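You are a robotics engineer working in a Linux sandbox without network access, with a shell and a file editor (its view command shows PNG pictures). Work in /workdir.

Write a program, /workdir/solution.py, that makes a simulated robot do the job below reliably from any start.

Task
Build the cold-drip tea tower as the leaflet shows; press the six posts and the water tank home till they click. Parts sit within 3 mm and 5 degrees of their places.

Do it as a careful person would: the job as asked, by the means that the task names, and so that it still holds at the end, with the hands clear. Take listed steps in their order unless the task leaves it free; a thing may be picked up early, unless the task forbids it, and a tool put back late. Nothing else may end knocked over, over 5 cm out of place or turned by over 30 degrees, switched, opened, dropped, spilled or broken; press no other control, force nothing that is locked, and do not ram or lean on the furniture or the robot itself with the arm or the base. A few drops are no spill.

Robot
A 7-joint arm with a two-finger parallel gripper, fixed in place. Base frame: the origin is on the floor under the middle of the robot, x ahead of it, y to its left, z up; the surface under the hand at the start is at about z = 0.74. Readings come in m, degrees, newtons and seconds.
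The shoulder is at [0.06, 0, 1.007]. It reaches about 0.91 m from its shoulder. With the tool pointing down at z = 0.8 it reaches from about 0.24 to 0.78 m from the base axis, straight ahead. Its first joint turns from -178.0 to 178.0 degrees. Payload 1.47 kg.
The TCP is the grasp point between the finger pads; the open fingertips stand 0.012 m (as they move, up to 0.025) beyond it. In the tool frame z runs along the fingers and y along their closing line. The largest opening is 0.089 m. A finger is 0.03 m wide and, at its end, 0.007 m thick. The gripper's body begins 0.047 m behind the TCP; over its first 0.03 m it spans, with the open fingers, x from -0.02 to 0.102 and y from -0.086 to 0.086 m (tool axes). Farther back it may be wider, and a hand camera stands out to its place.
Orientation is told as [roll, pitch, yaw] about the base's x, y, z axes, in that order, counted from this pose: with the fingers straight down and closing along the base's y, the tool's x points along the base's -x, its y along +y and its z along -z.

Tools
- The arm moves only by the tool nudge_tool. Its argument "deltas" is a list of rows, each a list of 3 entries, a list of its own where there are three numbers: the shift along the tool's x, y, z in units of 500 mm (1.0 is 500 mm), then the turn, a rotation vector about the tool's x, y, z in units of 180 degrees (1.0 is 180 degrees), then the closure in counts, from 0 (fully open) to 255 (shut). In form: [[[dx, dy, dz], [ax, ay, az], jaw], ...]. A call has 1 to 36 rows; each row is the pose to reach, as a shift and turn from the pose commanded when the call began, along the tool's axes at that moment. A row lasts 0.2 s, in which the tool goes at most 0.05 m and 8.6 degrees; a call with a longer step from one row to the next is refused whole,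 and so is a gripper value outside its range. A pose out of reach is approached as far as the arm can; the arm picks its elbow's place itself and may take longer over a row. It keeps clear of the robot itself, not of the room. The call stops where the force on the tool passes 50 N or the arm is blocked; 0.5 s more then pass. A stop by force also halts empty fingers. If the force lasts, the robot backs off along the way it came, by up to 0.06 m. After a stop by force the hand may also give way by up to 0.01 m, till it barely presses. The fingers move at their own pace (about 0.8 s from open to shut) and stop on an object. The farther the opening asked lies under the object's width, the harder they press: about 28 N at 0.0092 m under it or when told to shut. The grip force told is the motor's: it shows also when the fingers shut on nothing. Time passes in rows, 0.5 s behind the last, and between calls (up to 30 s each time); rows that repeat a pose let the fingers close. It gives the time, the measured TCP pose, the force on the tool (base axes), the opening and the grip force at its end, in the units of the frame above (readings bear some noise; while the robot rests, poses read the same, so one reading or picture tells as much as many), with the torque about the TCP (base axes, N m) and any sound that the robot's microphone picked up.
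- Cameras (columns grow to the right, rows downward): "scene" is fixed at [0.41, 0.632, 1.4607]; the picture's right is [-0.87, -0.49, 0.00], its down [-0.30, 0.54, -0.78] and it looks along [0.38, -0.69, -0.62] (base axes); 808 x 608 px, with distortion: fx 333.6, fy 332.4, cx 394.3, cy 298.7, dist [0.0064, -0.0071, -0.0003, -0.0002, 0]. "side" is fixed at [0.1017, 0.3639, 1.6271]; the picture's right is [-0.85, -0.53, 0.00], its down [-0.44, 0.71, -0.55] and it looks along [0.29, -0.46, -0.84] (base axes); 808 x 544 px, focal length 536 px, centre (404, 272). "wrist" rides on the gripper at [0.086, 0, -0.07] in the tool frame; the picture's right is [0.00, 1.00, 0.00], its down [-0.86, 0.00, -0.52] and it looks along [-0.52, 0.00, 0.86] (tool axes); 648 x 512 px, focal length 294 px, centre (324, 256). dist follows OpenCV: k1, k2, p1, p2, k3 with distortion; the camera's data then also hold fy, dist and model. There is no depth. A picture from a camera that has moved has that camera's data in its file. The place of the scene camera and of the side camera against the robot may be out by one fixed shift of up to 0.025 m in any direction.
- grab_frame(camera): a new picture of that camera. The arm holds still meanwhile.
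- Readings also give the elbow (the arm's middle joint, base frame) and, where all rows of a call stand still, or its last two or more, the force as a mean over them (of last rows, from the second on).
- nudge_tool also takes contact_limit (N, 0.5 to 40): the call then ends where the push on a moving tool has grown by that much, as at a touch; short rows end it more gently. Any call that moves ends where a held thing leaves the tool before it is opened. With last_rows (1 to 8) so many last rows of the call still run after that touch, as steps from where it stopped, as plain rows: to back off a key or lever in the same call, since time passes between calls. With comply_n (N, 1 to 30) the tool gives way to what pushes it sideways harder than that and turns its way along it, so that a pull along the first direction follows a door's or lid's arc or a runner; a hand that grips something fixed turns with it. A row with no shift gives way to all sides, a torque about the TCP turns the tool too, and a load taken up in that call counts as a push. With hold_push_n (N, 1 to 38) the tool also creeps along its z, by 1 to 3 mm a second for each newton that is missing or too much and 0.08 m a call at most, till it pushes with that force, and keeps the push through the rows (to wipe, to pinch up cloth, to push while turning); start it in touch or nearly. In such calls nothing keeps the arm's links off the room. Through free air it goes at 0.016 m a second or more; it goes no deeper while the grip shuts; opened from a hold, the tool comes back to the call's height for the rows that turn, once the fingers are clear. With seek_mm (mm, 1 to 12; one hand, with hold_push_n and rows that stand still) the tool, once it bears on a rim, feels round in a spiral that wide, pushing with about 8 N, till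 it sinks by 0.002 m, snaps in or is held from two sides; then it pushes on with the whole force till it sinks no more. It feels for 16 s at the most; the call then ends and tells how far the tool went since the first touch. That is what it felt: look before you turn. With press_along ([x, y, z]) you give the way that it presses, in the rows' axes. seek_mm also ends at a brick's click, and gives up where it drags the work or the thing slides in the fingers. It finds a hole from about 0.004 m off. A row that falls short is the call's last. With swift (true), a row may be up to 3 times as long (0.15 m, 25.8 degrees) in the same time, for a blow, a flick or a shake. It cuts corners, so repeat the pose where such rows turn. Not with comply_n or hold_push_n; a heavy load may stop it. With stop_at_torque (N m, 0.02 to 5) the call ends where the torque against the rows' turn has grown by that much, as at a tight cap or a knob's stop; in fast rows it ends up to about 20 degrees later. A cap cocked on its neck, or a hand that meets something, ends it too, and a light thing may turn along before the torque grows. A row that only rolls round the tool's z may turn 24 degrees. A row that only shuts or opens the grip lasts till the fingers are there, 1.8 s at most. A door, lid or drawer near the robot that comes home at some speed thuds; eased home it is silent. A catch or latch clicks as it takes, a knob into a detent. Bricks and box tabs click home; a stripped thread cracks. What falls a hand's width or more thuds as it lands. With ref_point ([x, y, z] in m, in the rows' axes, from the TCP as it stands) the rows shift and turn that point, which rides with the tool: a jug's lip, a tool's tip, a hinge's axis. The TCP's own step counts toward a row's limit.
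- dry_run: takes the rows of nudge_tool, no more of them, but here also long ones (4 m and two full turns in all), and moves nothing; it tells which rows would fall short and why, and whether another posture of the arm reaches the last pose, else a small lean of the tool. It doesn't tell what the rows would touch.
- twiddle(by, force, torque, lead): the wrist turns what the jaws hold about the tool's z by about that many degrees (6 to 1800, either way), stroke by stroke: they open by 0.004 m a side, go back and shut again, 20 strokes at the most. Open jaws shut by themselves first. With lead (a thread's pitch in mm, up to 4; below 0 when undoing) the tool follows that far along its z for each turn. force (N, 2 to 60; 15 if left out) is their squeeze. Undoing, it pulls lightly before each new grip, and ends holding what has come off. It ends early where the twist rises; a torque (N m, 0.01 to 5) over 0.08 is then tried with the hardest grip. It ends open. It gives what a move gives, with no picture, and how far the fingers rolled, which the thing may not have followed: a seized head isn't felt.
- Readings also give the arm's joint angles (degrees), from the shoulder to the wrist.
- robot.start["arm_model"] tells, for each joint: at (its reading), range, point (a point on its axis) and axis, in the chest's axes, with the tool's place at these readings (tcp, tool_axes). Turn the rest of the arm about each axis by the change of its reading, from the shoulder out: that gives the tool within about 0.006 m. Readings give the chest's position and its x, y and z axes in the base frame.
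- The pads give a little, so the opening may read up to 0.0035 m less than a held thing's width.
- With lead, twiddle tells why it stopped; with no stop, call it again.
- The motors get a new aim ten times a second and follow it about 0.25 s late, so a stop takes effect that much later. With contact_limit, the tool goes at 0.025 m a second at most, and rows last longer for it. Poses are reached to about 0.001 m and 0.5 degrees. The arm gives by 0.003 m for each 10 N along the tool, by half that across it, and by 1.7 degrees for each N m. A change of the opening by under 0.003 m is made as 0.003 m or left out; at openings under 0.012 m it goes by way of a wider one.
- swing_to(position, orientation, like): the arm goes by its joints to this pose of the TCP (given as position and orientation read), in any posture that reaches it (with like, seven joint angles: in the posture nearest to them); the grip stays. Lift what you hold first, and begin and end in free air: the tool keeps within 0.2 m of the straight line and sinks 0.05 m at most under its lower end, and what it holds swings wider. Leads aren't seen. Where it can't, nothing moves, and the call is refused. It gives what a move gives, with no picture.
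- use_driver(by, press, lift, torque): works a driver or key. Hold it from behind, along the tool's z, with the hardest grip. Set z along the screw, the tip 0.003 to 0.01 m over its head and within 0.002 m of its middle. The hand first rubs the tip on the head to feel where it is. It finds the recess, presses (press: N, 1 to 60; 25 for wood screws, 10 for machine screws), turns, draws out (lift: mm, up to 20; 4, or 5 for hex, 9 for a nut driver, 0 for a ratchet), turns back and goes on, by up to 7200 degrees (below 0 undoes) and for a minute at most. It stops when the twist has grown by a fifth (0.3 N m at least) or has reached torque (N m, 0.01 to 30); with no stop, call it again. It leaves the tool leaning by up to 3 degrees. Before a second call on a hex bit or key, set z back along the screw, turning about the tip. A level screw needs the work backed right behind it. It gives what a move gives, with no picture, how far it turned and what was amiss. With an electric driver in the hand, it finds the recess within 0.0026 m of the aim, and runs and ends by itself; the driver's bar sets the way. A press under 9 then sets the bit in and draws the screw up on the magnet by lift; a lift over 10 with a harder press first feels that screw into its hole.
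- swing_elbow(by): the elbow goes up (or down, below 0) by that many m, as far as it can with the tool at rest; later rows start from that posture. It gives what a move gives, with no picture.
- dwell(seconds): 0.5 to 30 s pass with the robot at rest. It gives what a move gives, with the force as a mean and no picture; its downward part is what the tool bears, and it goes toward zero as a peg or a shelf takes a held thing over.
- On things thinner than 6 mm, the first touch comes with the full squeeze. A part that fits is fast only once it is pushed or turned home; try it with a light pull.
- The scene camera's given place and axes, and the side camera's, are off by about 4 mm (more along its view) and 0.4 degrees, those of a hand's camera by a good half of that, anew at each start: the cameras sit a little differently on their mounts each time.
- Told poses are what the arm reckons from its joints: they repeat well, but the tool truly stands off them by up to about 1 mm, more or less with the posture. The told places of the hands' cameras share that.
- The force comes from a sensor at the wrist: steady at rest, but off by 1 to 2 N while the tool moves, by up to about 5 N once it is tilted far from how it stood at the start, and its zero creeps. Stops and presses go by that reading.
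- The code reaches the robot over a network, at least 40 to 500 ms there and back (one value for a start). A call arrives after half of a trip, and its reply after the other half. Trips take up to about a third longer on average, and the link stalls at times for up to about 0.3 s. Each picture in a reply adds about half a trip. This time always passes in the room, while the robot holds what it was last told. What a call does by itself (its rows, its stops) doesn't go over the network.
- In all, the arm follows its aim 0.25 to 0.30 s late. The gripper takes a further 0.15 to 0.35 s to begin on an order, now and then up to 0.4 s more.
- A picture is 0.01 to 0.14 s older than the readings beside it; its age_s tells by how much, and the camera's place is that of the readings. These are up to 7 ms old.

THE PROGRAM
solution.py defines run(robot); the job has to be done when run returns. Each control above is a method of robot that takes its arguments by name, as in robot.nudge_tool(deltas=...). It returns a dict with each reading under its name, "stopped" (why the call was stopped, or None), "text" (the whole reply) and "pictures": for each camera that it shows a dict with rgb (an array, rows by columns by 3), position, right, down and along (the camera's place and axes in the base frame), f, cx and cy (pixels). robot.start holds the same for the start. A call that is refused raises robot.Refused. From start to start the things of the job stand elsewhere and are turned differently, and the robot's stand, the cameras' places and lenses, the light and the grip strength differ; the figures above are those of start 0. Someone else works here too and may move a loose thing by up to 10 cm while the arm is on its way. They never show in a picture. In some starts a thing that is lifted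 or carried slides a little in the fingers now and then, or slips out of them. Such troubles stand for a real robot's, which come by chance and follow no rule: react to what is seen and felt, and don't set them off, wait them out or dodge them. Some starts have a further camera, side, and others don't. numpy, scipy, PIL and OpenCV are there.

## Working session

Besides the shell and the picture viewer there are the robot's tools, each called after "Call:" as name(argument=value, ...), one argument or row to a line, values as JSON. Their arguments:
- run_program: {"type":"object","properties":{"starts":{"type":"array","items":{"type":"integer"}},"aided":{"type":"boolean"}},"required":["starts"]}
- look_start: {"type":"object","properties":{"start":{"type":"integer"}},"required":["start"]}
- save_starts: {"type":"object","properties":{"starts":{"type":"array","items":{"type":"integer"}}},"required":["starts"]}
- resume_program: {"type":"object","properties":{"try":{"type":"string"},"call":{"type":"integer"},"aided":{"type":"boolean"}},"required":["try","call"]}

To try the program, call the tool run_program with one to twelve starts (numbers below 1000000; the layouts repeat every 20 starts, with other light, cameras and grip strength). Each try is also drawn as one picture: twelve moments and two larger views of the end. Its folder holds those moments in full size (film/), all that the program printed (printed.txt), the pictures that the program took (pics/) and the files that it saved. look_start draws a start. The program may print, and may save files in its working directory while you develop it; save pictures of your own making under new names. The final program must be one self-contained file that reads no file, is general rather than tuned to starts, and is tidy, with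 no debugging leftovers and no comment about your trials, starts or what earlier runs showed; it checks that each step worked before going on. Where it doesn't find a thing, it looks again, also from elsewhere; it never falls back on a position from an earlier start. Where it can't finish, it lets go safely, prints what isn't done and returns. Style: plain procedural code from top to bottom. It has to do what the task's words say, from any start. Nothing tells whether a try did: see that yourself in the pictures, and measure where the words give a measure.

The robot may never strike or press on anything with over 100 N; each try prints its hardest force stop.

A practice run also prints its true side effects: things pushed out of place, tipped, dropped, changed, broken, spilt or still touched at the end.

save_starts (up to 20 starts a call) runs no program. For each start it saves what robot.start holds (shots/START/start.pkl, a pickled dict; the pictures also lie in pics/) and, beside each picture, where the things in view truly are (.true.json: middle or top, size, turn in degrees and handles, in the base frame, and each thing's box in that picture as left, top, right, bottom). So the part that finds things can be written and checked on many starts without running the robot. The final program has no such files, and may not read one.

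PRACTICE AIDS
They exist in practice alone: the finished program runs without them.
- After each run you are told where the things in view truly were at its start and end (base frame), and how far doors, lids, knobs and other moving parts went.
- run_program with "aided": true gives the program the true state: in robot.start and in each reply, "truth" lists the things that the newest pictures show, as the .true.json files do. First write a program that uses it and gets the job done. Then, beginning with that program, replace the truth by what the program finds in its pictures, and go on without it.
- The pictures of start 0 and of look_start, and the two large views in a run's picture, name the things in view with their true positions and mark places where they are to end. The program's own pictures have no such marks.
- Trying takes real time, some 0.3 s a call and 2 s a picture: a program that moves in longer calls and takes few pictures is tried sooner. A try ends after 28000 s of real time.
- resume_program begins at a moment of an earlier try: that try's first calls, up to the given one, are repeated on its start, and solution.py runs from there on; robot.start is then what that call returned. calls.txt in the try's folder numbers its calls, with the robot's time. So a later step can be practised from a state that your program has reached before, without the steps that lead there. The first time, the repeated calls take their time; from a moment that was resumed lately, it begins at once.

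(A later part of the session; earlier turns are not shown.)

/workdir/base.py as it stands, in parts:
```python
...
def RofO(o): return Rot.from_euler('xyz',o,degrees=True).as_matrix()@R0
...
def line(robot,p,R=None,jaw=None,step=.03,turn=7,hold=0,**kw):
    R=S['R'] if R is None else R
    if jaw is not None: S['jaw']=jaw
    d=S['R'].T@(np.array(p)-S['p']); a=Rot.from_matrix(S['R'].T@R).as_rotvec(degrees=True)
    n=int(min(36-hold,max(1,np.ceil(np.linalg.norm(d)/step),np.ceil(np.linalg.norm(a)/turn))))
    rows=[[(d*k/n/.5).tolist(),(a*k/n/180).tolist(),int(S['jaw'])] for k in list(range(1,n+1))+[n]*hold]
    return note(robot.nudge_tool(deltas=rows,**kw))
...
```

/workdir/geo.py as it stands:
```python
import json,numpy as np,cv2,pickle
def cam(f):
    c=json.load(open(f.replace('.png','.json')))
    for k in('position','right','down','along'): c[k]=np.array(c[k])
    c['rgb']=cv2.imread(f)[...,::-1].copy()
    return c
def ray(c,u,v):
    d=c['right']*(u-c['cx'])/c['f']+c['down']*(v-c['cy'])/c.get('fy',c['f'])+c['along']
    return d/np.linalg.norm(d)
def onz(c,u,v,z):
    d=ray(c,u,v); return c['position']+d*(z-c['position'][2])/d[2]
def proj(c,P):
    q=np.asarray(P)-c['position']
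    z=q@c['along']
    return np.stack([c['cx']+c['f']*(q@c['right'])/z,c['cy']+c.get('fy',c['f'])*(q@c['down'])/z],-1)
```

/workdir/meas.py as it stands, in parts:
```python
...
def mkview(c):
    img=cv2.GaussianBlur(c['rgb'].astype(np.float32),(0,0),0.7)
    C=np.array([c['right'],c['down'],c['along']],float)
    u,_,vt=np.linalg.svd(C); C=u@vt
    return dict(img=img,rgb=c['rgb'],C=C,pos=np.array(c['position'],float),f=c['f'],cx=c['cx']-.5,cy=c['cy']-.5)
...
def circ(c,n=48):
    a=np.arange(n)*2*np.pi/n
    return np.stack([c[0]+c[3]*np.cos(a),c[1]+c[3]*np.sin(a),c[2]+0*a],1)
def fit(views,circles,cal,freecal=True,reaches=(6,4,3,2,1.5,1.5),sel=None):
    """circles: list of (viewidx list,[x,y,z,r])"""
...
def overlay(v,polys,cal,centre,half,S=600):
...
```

```bash
cd /workdir; cut -c1-260 runs/005_start0/printed.txt | head -48; python3 - <<'E'
import pickle,cv2,numpy as np
O=pickle.load(open('runs/005_start0/views.pkl','rb'))
a=[cv2.resize(o[1]['rgb'][150:450,290:520,::-1],None,fx=2,fy=2,interpolation=cv2.INTER_CUBIC) for o in O[8:] if 'hand' not in o[0]]
cv2.imwrite('v/a.png',np.vstack([np.hstack(a[:4]),np.hstack(a[4:])]))
a=[o[1]['rgb'][::-1,::-1,::-1] for o in O[8:] if 'hand' in o[0]]+[O[7][1]['rgb'][::-1,::-1,::-1]]
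cv2.imwrite('v/b.png',np.vstack([np.hstack(a[:3]),np.hstack(a[3:6]),np.hstack(a[6:])]))
E
```

```text
0 clock=1.0 position=[0.2652, -0.3973, 1.0109] orientation=[0.0, 0.0, 0.1] force=[-0.1, 0.0, 0.0] moment=[0.0, -0.01, 0.0] opening=0.0889 finger_force=0.1 stopped=None | mean force: [-0.04, 0.04, 0.02] / joints allow a turn about the tool's z of: [60.0, -290.0
40 clock=2.9 position=[0.2653, -0.3973, 1.0109] orientation=[0.0, 0.0, 0.1] force=[0.0, 0.3, 0.0] moment=[-0.05, 0.0, 0.0] opening=0.0749 finger_force=0.2 stopped=None | mean force: [-0.04, 0.01, -0.01] / joints allow a turn about the tool's z of: [60.0, -290.
80 clock=4.7 position=[0.2652, -0.3973, 1.0109] orientation=[0.0, 0.0, 0.1] force=[-0.1, 0.1, -0.2] moment=[-0.01, -0.02, 0.0] opening=0.0608 finger_force=0.2 stopped=None | mean force: [-0.04, -0.01, 0.01] / joints allow a turn about the tool's z of: [60.0, -
120 clock=6.5 position=[0.2653, -0.3973, 1.0109] orientation=[0.0, 0.0, 0.1] force=[0.0, 0.2, -0.1] moment=[-0.03, 0.0, 0.0] opening=0.0468 finger_force=0.0 stopped=None | mean force: [-0.05, -0.02, 0.0] / joints allow a turn about the tool's z of: [60.0, -290
160 clock=8.3 position=[0.2652, -0.3973, 1.0109] orientation=[0.0, 0.0, 0.1] force=[-0.1, -0.2, -0.1] moment=[0.03, -0.01, 0.0] opening=0.0328 finger_force=0.1 stopped=None | mean force: [-0.08, -0.01, -0.01] / joints allow a turn about the tool's z of: [60.0,
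200 clock=10.2 position=[0.2653, -0.3973, 1.0109] orientation=[0.0, 0.0, 0.1] force=[-0.1, 0.1, 0.1] moment=[-0.01, -0.02, 0.0] opening=0.0187 finger_force=0.1 stopped=None | mean force: [-0.05, -0.03, -0.02] / joints allow a turn about the tool's z of: [60.0,
230 clock=12.0 position=[0.2652, -0.3973, 1.0109] orientation=[0.0, 0.0, 0.1] force=[0.0, 0.0, -0.1] moment=[0.0, 0.0, 0.0] opening=0.0082 finger_force=0.1 stopped=None | mean force: [-0.06, -0.03, 0.0] / joints allow a turn about the tool's z of: [60.0, -290.
255 clock=13.8 position=[0.2652, -0.3973, 1.0109] orientation=[0.0, 0.0, 0.1] force=[0.0, 0.0, 0.1] moment=[0.0, 0.01, 0.0] opening=0.0 finger_force=22.6 stopped=None | mean force: [-0.1, -0.02, -0.03] / joints allow a turn about the tool's z of: [60.0, -290.0
nozzle axis [ 0.22783205 -0.51931604  0.761     ]
drip nozzle clock=25.4 position=[0.2279, -0.5188, 0.7935] orientation=[0.0, 0.0, -134.2] force=[0.0, -0.4, 0.0] moment=[0.07, -0.01, 0.0] opening=0.0519 finger_force=0.0 stopped=None | joints allow a turn about the tool's z of: [330.0, -90.0]
clock=27.1 position=[0.2275, -0.5191, 0.7936] orientation=[0.0, 0.0, -134.2] force=[0.0, -0.1, 0.4] moment=[0.06, 0.01, 0.0] opening=0.03 finger_force=28.2 stopped=None | mean force: [0.07, -0.02, 0.38] / joints allow a turn about the tool's z of: [330.0, -90.
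clock=30.6 position=[0.2276, -0.5194, 1.0001] orientation=[0.0, -0.1, -134.2] force=[-0.1, -0.1, -0.8] moment=[0.04, -0.02, -0.01] opening=0.03 finger_force=27.7 stopped=None | joints allow a turn about the tool's z of: [300.0, -60.0]
clock=37.4 position=[0.1876, 0.2256, 1.4701] orientation=[-0.2, -56.9, 121.8] force=[-0.3, 0.4, -1.3] moment=[-0.01, -0.02, -0.01] opening=0.03 finger_force=27.9 stopped=None | 
back clock=48.0 position=[0.2276, -0.519, 0.7937] orientation=[0.1, 0.4, -133.6] force=[0.4, 0.1, 0.3] moment=[0.02, 0.01, 0.0] opening=0.03 finger_force=27.7 stopped=None | joints allow a turn about the tool's z of: [330.0, -90.0]
steel infuser clock=60.9 position=[0.3533, -0.4841, 0.7968] orientation=[0.0, 0.0, 121.3] force=[0.4, 0.0, 0.3] moment=[0.01, 0.05, 0.0] opening=0.0764 finger_force=0.1 stopped=None | joints allow a turn about the tool's z of: [210.0, -210.0]
clock=63.1 position=[0.3531, -0.484, 0.7968] orientation=[0.0, 0.0, 121.3] force=[0.2, -0.2, 0.4] moment=[0.04, 0.02, 0.0] opening=0.0534 finger_force=28.0 stopped=None | mean force: [0.34, -0.18, 0.39] / joints allow a turn about the tool's z of: [210.0, -210
clock=66.6 position=[0.3532, -0.4845, 0.9996] orientation=[0.0, -0.1, 121.3] force=[0.2, 0.2, -0.6] moment=[-0.01, 0.03, -0.01] opening=0.0534 finger_force=27.9 stopped=None | joints allow a turn about the tool's z of: [180.0, -180.0]
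clock=72.3 position=[0.1871, 0.2259, 1.4701] orientation=[0.0, -56.7, 121.9] force=[-0.4, 0.4, -0.3] moment=[-0.06, -0.04, -0.01] opening=0.0534 finger_force=27.4 stopped=None | 
back clock=83.3 position=[0.3536, -0.4843, 0.7971] orientation=[-0.3, 0.0, 121.1] force=[-0.4, 0.4, 2.4] moment=[0.07, 0.08, -0.01] opening=0.0534 finger_force=28.3 stopped=None | joints allow a turn about the tool's z of: [210.0, -210.0]
drip dish clock=93.3 position=[0.4416, -0.4974, 0.7715] orientation=[0.2, 0.0, 127.3] force=[0.1, -0.2, 0.3] moment=[0.04, 0.01, 0.0] opening=0.0757 finger_force=0.0 stopped=None | joints allow a turn about the tool's z of: [200.0, -200.0]
clock=95.5 position=[0.4419, -0.4983, 0.7723] orientation=[0.2, 0.0, 127.3] force=[0.2, -0.3, 0.1] moment=[0.05, 0.02, 0.0] opening=0.053 finger_force=27.9 stopped=None | mean force: [0.21, -0.18, 0.08] / joints allow a turn about the tool's z of: [200.0, -200
clock=99.2 position=[0.4419, -0.4987, 0.9991] orientation=[0.2, -0.1, 127.3] force=[0.1, 0.2, -1.4] moment=[-0.02, 0.02, 0.01] opening=0.053 finger_force=27.7 stopped=None | joints allow a turn about the tool's z of: [190.0, -190.0]
clock=104.8 position=[0.1876, 0.2258, 1.4705] orientation=[0.4, -56.8, 121.5] force=[-0.1, 0.2, -0.7] moment=[0.01, 0.01, -0.01] opening=0.053 finger_force=27.5 stopped=None | 
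back clock=114.5 position=[0.4422, -0.4977, 0.7724] orientation=[-0.4, 0.0, 127.5] force=[0.5, -0.2, -0.3] moment=[0.02, 0.07, 0.01] opening=0.053 finger_force=26.7 stopped=None | joints allow a turn about the tool's z of: [200.0, -200.0]
tank lid clock=126.2 position=[0.2715, -0.2246, 0.7817] orientation=[-0.2, 0.0, 133.5] force=[-0.1, 0.1, 0.2] moment=[-0.01, -0.02, 0.0] opening=0.0406 finger_force=0.1 stopped=None | joints allow a turn about the tool's z of: [180.0, -180.0]
clock=128.0 position=[0.2714, -0.2246, 0.7819] orientation=[-0.2, 0.1, 133.4] force=[0.0, 0.2, 0.7] moment=[-0.02, -0.02, 0.01] opening=0.0175 finger_force=27.9 stopped=None | mean force: [-0.14, 0.03, 0.48] / joints allow a turn about the tool's z of: [180.0,
clock=131.6 position=[0.2712, -0.223, 0.9998] orientation=[-0.2, 0.0, 133.5] force=[0.0, -0.1, -0.4] moment=[0.03, -0.01, 0.0] opening=0.0175 finger_force=27.5 stopped=None | joints allow a turn about the tool's z of: [250.0, -260.0]
clock=136.9 position=[0.1877, 0.2259, 1.47] orientation=[0.5, -56.6, 121.4] force=[0.2, 0.8, -0.7] moment=[-0.01, 0.04, 0.06] opening=0.0175 finger_force=28.3 stopped=None | 
back clock=146.3 position=[0.2716, -0.2247, 0.7823] orientation=[0.0, 0.1, 133.1] force=[0.0, 0.0, -0.2] moment=[0.01, -0.01, 0.01] opening=0.0175 finger_force=28.3 stopped=None | joints allow a turn about the tool's z of: [180.0, -180.0]
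amber brewing glass clock=158.1 position=[0.5988, -0.2979, 0.8074] orientation=[-0.3, 0.1, 151.0] force=[0.1, -0.2, 0.2] moment=[0.03, 0.0, 0.0] opening=0.0741 finger_force=0.0 stopped=None | joints allow a turn about the tool's z of: [200.0, -200.0]
clock=160.3 position=[0.5991, -0.2975, 0.8078] orientation=[0.3, 0.2, 151.4] force=[0.2, -0.2, 0.0] moment=[0.04, 0.03, 0.0] opening=0.0511 finger_force=27.7 stopped=None | mean force: [0.19, -0.09, 0.02] / joints allow a turn about the tool's z of: [200.0, -2
clock=164.4 position=[0.5989, -0.2988, 0.9988] orientation=[0.3, 0.2, 151.4] force=[0.3, -0.1, -0.4] moment=[0.03, 0.04, 0.0] opening=0.0511 finger_force=27.6 stopped=None | joints allow a turn about the tool's z of: [190.0, -190.0]
clock=170.8 position=[0.1876, 0.2259, 1.4697] orientation=[0.2, -56.8, 121.7] force=[-0.5, 0.3, -1.0] moment=[0.0, -0.02, -0.01] opening=0.0511 finger_force=27.3 stopped=None | 
back clock=180.9 position=[0.5992, -0.2981, 0.8102] orientation=[0.0, 0.0, 151.4] force=[-0.4, 0.1, 3.3] moment=[0.06, 0.11, 0.01] opening=0.0511 finger_force=27.0 stopped=None | joints allow a turn about the tool's z of: [200.0, -200.0]
small carafe clock=192.8 position=[0.2711, -0.0595, 0.823] orientation=[-0.2, 0.0, 164.5] force=[0.3, 0.1, -0.5] moment=[0.0, 0.04, 0.01] opening=0.0663 finger_force=0.1 stopped=None | joints allow a turn about the tool's z of: [50.0, -220.0]
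clock=195.0 position=[0.2713, -0.0595, 0.8234] orientation=[-0.1, 0.1, 164.5] force=[-0.3, -0.1, 0.0] moment=[0.02, -0.03, 0.01] opening=0.0406 finger_force=27.9 stopped=None | mean force: [-0.05, 0.01, -0.03] / joints allow a turn about the tool's z of: [50.0
clock=198.2 position=[0.2706, -0.0593, 0.9999] orientation=[-0.1, 0.0, 164.6] force=[-0.2, 0.2, -0.7] moment=[-0.02, -0.03, 0.0] opening=0.0406 finger_force=27.3 stopped=None | joints allow a turn about the tool's z of: [10.0, -270.0]
clock=203.5 position=[0.1876, 0.2266, 1.4702] orientation=[-0.1, -56.6, 122.0] force=[0.3, 0.6, -0.5] moment=[-0.11, -0.01, 0.06] opening=0.0406 finger_force=27.1 stopped=None | 
back clock=212.5 position=[0.2715, -0.0601, 0.8237] orientation=[0.2, 0.1, 164.2] force=[0.4, -0.6, -0.6] moment=[0.09, 0.03, 0.01] opening=0.0398 finger_force=26.5 stopped=None | joints allow a turn about the tool's z of: [60.0, -220.0]
thick post clock=223.5 position=[0.3324, 0.1973, 0.859] orientation=[0.1, 0.1, -143.8] force=[-0.1, 0.0, 0.4] moment=[0.0, -0.01, 0.01] opening=0.0429 finger_force=0.1 stopped=None | joints allow a turn about the tool's z of: [200.0, -220.0]
clock=225.2 position=[0.3323, 0.1972, 0.8591] orientation=[0.1, 0.1, -143.8] force=[0.0, -0.1, 0.3] moment=[0.0, -0.02, 0.01] opening=0.0207 finger_force=27.3 stopped=None | mean force: [0.02, -0.18, 0.45] / joints allow a turn about the tool's z of: [200.0, -
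clock=228.4 position=[0.3338, 0.1965, 0.9999] orientation=[0.0, -0.1, -143.8] force=[-0.3, 0.2, -0.4] moment=[-0.03, -0.05, 0.01] opening=0.0207 finger_force=27.7 stopped=None | joints allow a turn about the tool's z of: [190.0, -250.0]
clock=234.3 position=[0.1875, 0.2264, 1.47] orientation=[0.0, -57.0, 121.6] force=[-0.2, 0.4, -0.4] moment=[-0.02, -0.01, 0.01] opening=0.0203 finger_force=28.2 stopped=None | 
back clock=243.6 position=[0.3326, 0.1971, 0.8615] orientation=[-0.3, 0.1, -144.2] force=[-0.9, -0.6, 6.4] moment=[-0.03, 0.11, 0.01] opening=0.0203 finger_force=28.5 stopped=None | joints allow a turn about the tool's z of: [200.0, -220.0]
thin post clock=253.4 position=[0.2771, 0.1905, 0.8438] orientation=[-0.3, 0.3, -139.0] force=[0.2, -0.1, 0.5] moment=[0.03, 0.02, 0.01] opening=0.0374 finger_force=0.0 stopped=None | joints allow a turn about the tool's z of: [210.0, -220.0]
clock=255.1 position=[0.277, 0.1905, 0.8439] orientation=[-0.3, 0.3, -139.0] force=[0.0, -0.1, 0.4] moment=[0.02, -0.01, 0.01] opening=0.0148 finger_force=28.4 stopped=None | mean force: [0.14, -0.03, 0.38] / joints allow a turn about the tool's z of: [210.0, 
clock=259.1 position=[0.2766, 0.1901, 1.0] orientation=[-0.3, 0.3, -139.0] force=[0.3, 0.0, 0.4] moment=[0.0, 0.03, 0.01] opening=0.0148 finger_force=28.4 stopped=None | joints allow a turn about the tool's z of: [190.0, -260.0]
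clock=264.2 position=[0.1875, 0.2267, 1.4698] orientation=[0.2, -56.8, 121.5] force=[0.2, 0.2, 0.3] moment=[-0.06, -0.01, 0.04] opening=0.0148 finger_force=27.9 stopped=None | 
```

View /workdir/v/a.png

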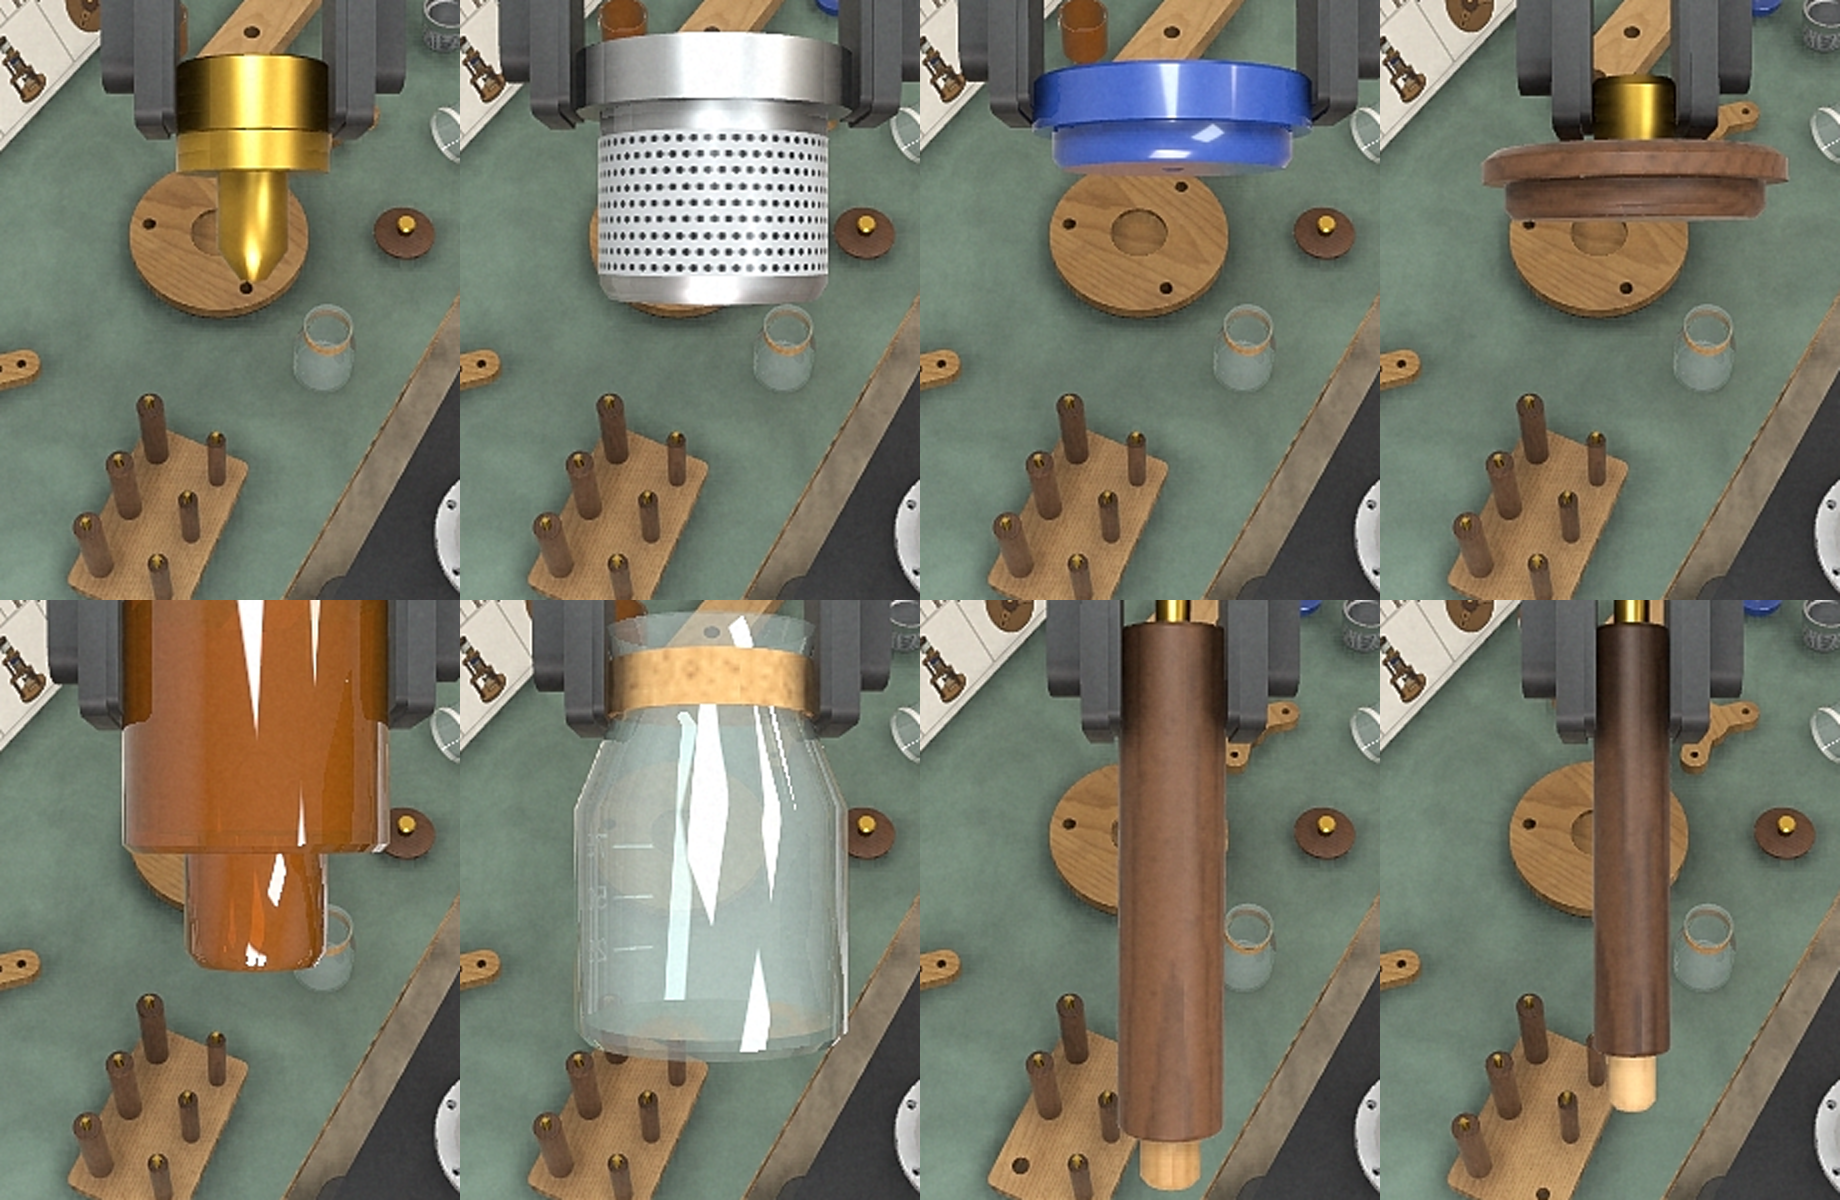

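View /workdir/v/b.png

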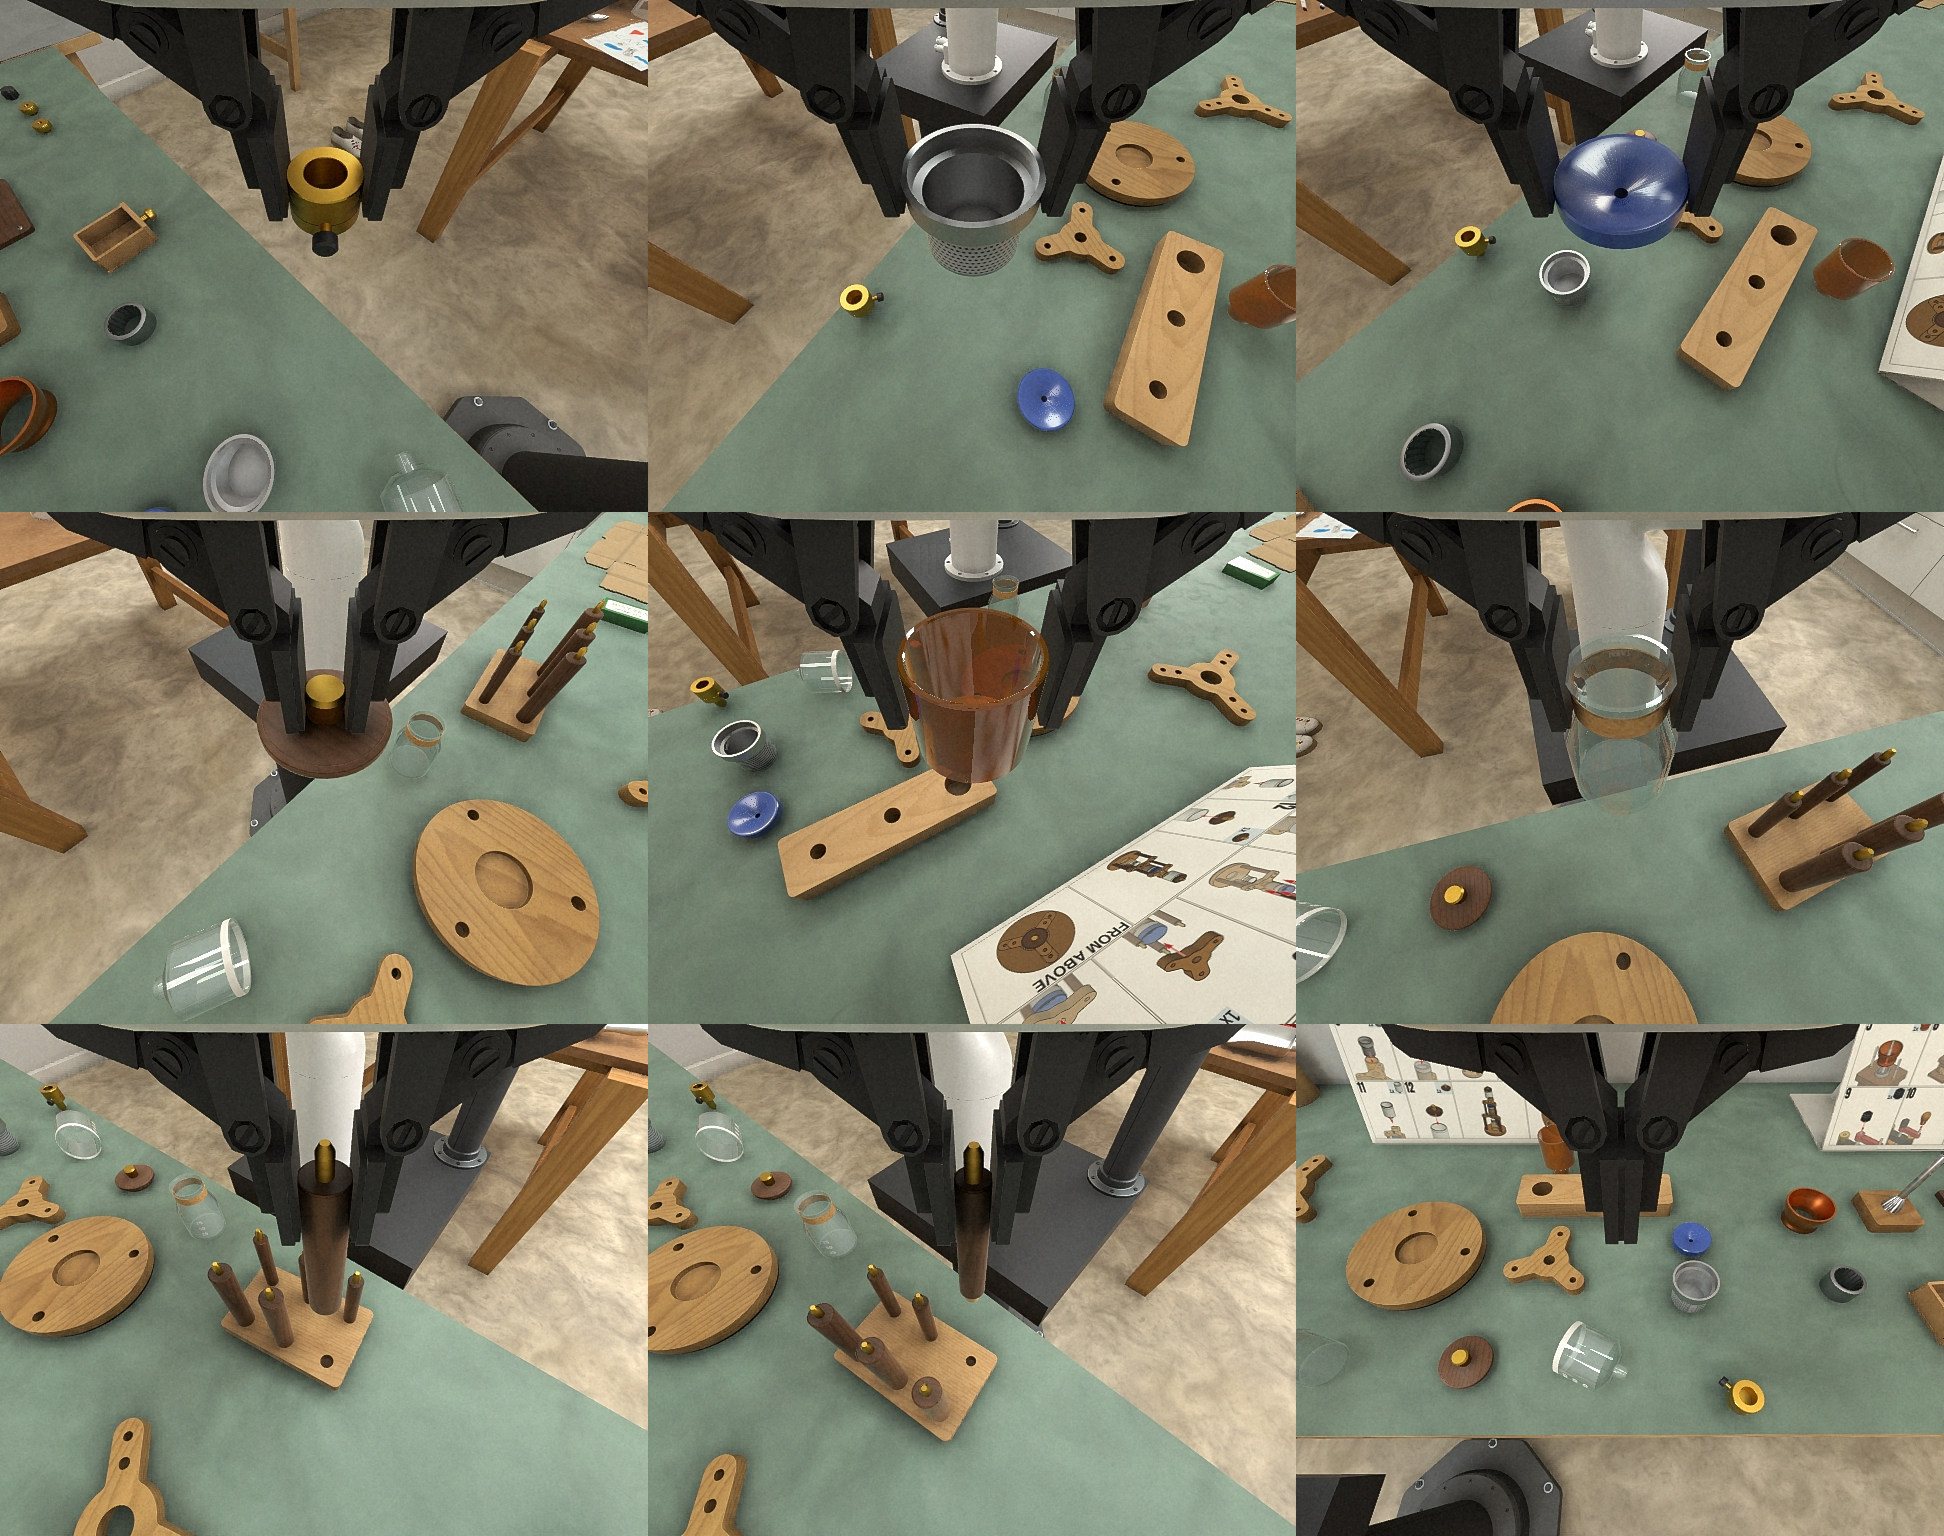

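```bash
cd /workdir; cat > m2.py <<'E'
from meas import *
V=[mkview(c) for t,c in pickle.load(open('runs/004_start0/views.pkl','rb'))]
cal=pickle.load(open('cal4.pkl','rb'))
np.set_printoptions(suppress=True,precision=2)
sets={'nozzle':([0,1,2,3,4],(.2284,-.5191),[(42,8.4,0),(42,15,0),(20,15,1),(28,8.4,-1)]),
'infuser':([10,11,12,13,14],(.354,-.485),[(47,27,0),(47,24.3,0),(35,27,1),(37,20.5,-1),(37,24.3,-1),(2,22,1)]),
'dish':([15,16,17,18,19],(.442,-.498),[(17,27,0),(7,27,1),(9,2.6,0)]),
'lid':([25,26,27,28],(.271,-.224),[(27,7.5,0),(25.5,8.8,1),(14,8,1),(7,29.5,1),(12,29.5,-1)]),
'amber':([34,35,36,37],(.599,-.298),[(70,26,0),(70,23.5,0),(22,26,1),(25,23.5,-1),(25,11.5,0)]),
'carafe':([38,39,40,41],(.271,-.059),[(78,21,0),(71,19.7,-1),(61,19.7,1),(61,19.7,-1),(1,26,1)]),
'thick':([47,48,49,50,51],(.340,.146),[(129,2.2,0),(117,10.5,0),(17,10.5,1)]),
'thin':([52,53,54,55],(.284,.138),[(113,2.2,0),(101,7.5,0),(17,7.5,1)])}
ims=[]
for n,(vi,c,L) in sets.items():
    X0,_,e=fit(V,[(vi,[c[0],c[1],.74+L[0][0]/1000,L[0][1]/1000])],cal,False,reaches=(3,2,1.5)); c=X0[0,:2]
    X,_,e=fit(V,[(vi,[c[0],c[1],.7397+z/1000,r/1000]) for z,r,s in L],cal,False,reaches=(3,2,1.5,1.5),sel=[s for z,r,s in L])
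    print(n,e); print(X*1000-[0,0,739.7,0])
    ims.append(overlay(V[vi[1]],[circ(x) for x in X],cal,[c[0],c[1],.74+np.mean([l[0] for l in L])/1000],.05,480))
cv2.imwrite('v/a.png',np.vstack([np.hstack(ims[:4]),np.hstack(ims[4:])]))
E
python3 m2.py; python3 - <<'E'
import pickle,cv2,numpy as np
from base import *
from geo import proj
O=[o for o in pickle.load(open('runs/005_start0/views.pkl','rb'))[8:] if 'hand' not in o[0]]
ims=[]
for o in O:
    c=o[1]; p=np.array(o[2]); R=RofO(o[3])
    y,z=np.meshgrid(np.arange(-40,40,1/6),np.arange(-25,125,1/6))
    P=p+(y[...,None]*R[:,1]+z[...,None]*R[:,2])/1000
    uv=proj(c,P).astype(np.float32)
    im=cv2.remap(c['rgb'][...,::-1].copy(),uv[...,0],uv[...,1],cv2.INTER_CUBIC)
    for k in range(-20,125,5):
        cv2.line(im,(0,(k+25)*6),(25 if k%10 else 479,(k+25)*6),(255,0,255),1); 
        if k%10==0: cv2.putText(im,str(k),(28,(k+25)*6),0,.4,(255,255,255))
    for k in range(-40,40,10): cv2.line(im,((k+40)*6,0),((k+40)*6,900),(255,0,255),1)
    ims.append(im)
cv2.imwrite('v/b.png',np.vstack([np.hstack(ims[:4])[:540],np.hstack(ims[4:])]))
E
```

```text
nozzle 0.23162402086094686
[[ 228.38 -519.1    42.      8.35]
 [ 228.3  -519.07   41.79   14.79]
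 [ 228.42 -519.2    21.09   14.89]
 [ 228.32 -519.17   26.77    9.18]]
infuser 0.1308498209087254
[[ 354.34 -485.5    46.97   27.07]
 [ 354.35 -485.51   46.9    24.55]
 [ 354.52 -485.65   34.25   26.56]
 [ 354.33 -485.48   37.35   20.48]
 [ 354.32 -485.49   37.83   24.27]
 [ 354.39 -485.5     3.92   22.41]]
dish 0.20514466248991242
[[ 442.13 -498.46   16.92   26.55]
 [ 442.32 -498.62    8.47   27.35]
 [ 442.34 -498.69    8.22    2.79]]
lid 0.14271412663508853
[[ 271.43 -224.88   26.97    7.54]
 [ 271.39 -224.87   24.6     8.93]
 [ 271.4  -224.91   12.71    7.37]
 [ 271.43 -224.87   11.29   29.4 ]
 [ 271.39 -224.82   10.57   29.46]]
amber 0.2208552549253664
[[ 599.48 -298.73   69.56   25.92]
 [ 599.5  -298.65   69.66   23.24]
 [ 599.55 -298.7    23.57   25.98]
 [ 599.52 -298.68   26.32   23.07]
 [ 599.51 -298.7    24.94   11.61]]
carafe 0.158030257907632
[[270.78 -59.94  77.87  21.01]
 [270.76 -59.94  71.68  19.04]
 [270.75 -59.83  61.74  19.77]
 [270.66 -59.88  62.67  18.38]
 [270.79 -59.93   2.3   26.48]]
thick 0.2630020163949538
[[339.67 145.39 128.75   1.79]
 [339.76 145.35 115.04  10.51]
 [339.61 145.44  16.77   9.84]]
thin 0.15695469317490568
[[284.34 137.66 112.83   1.83]
 [284.42 137.6   99.28   7.4 ]
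 [284.37 137.64  17.97   7.12]]
```

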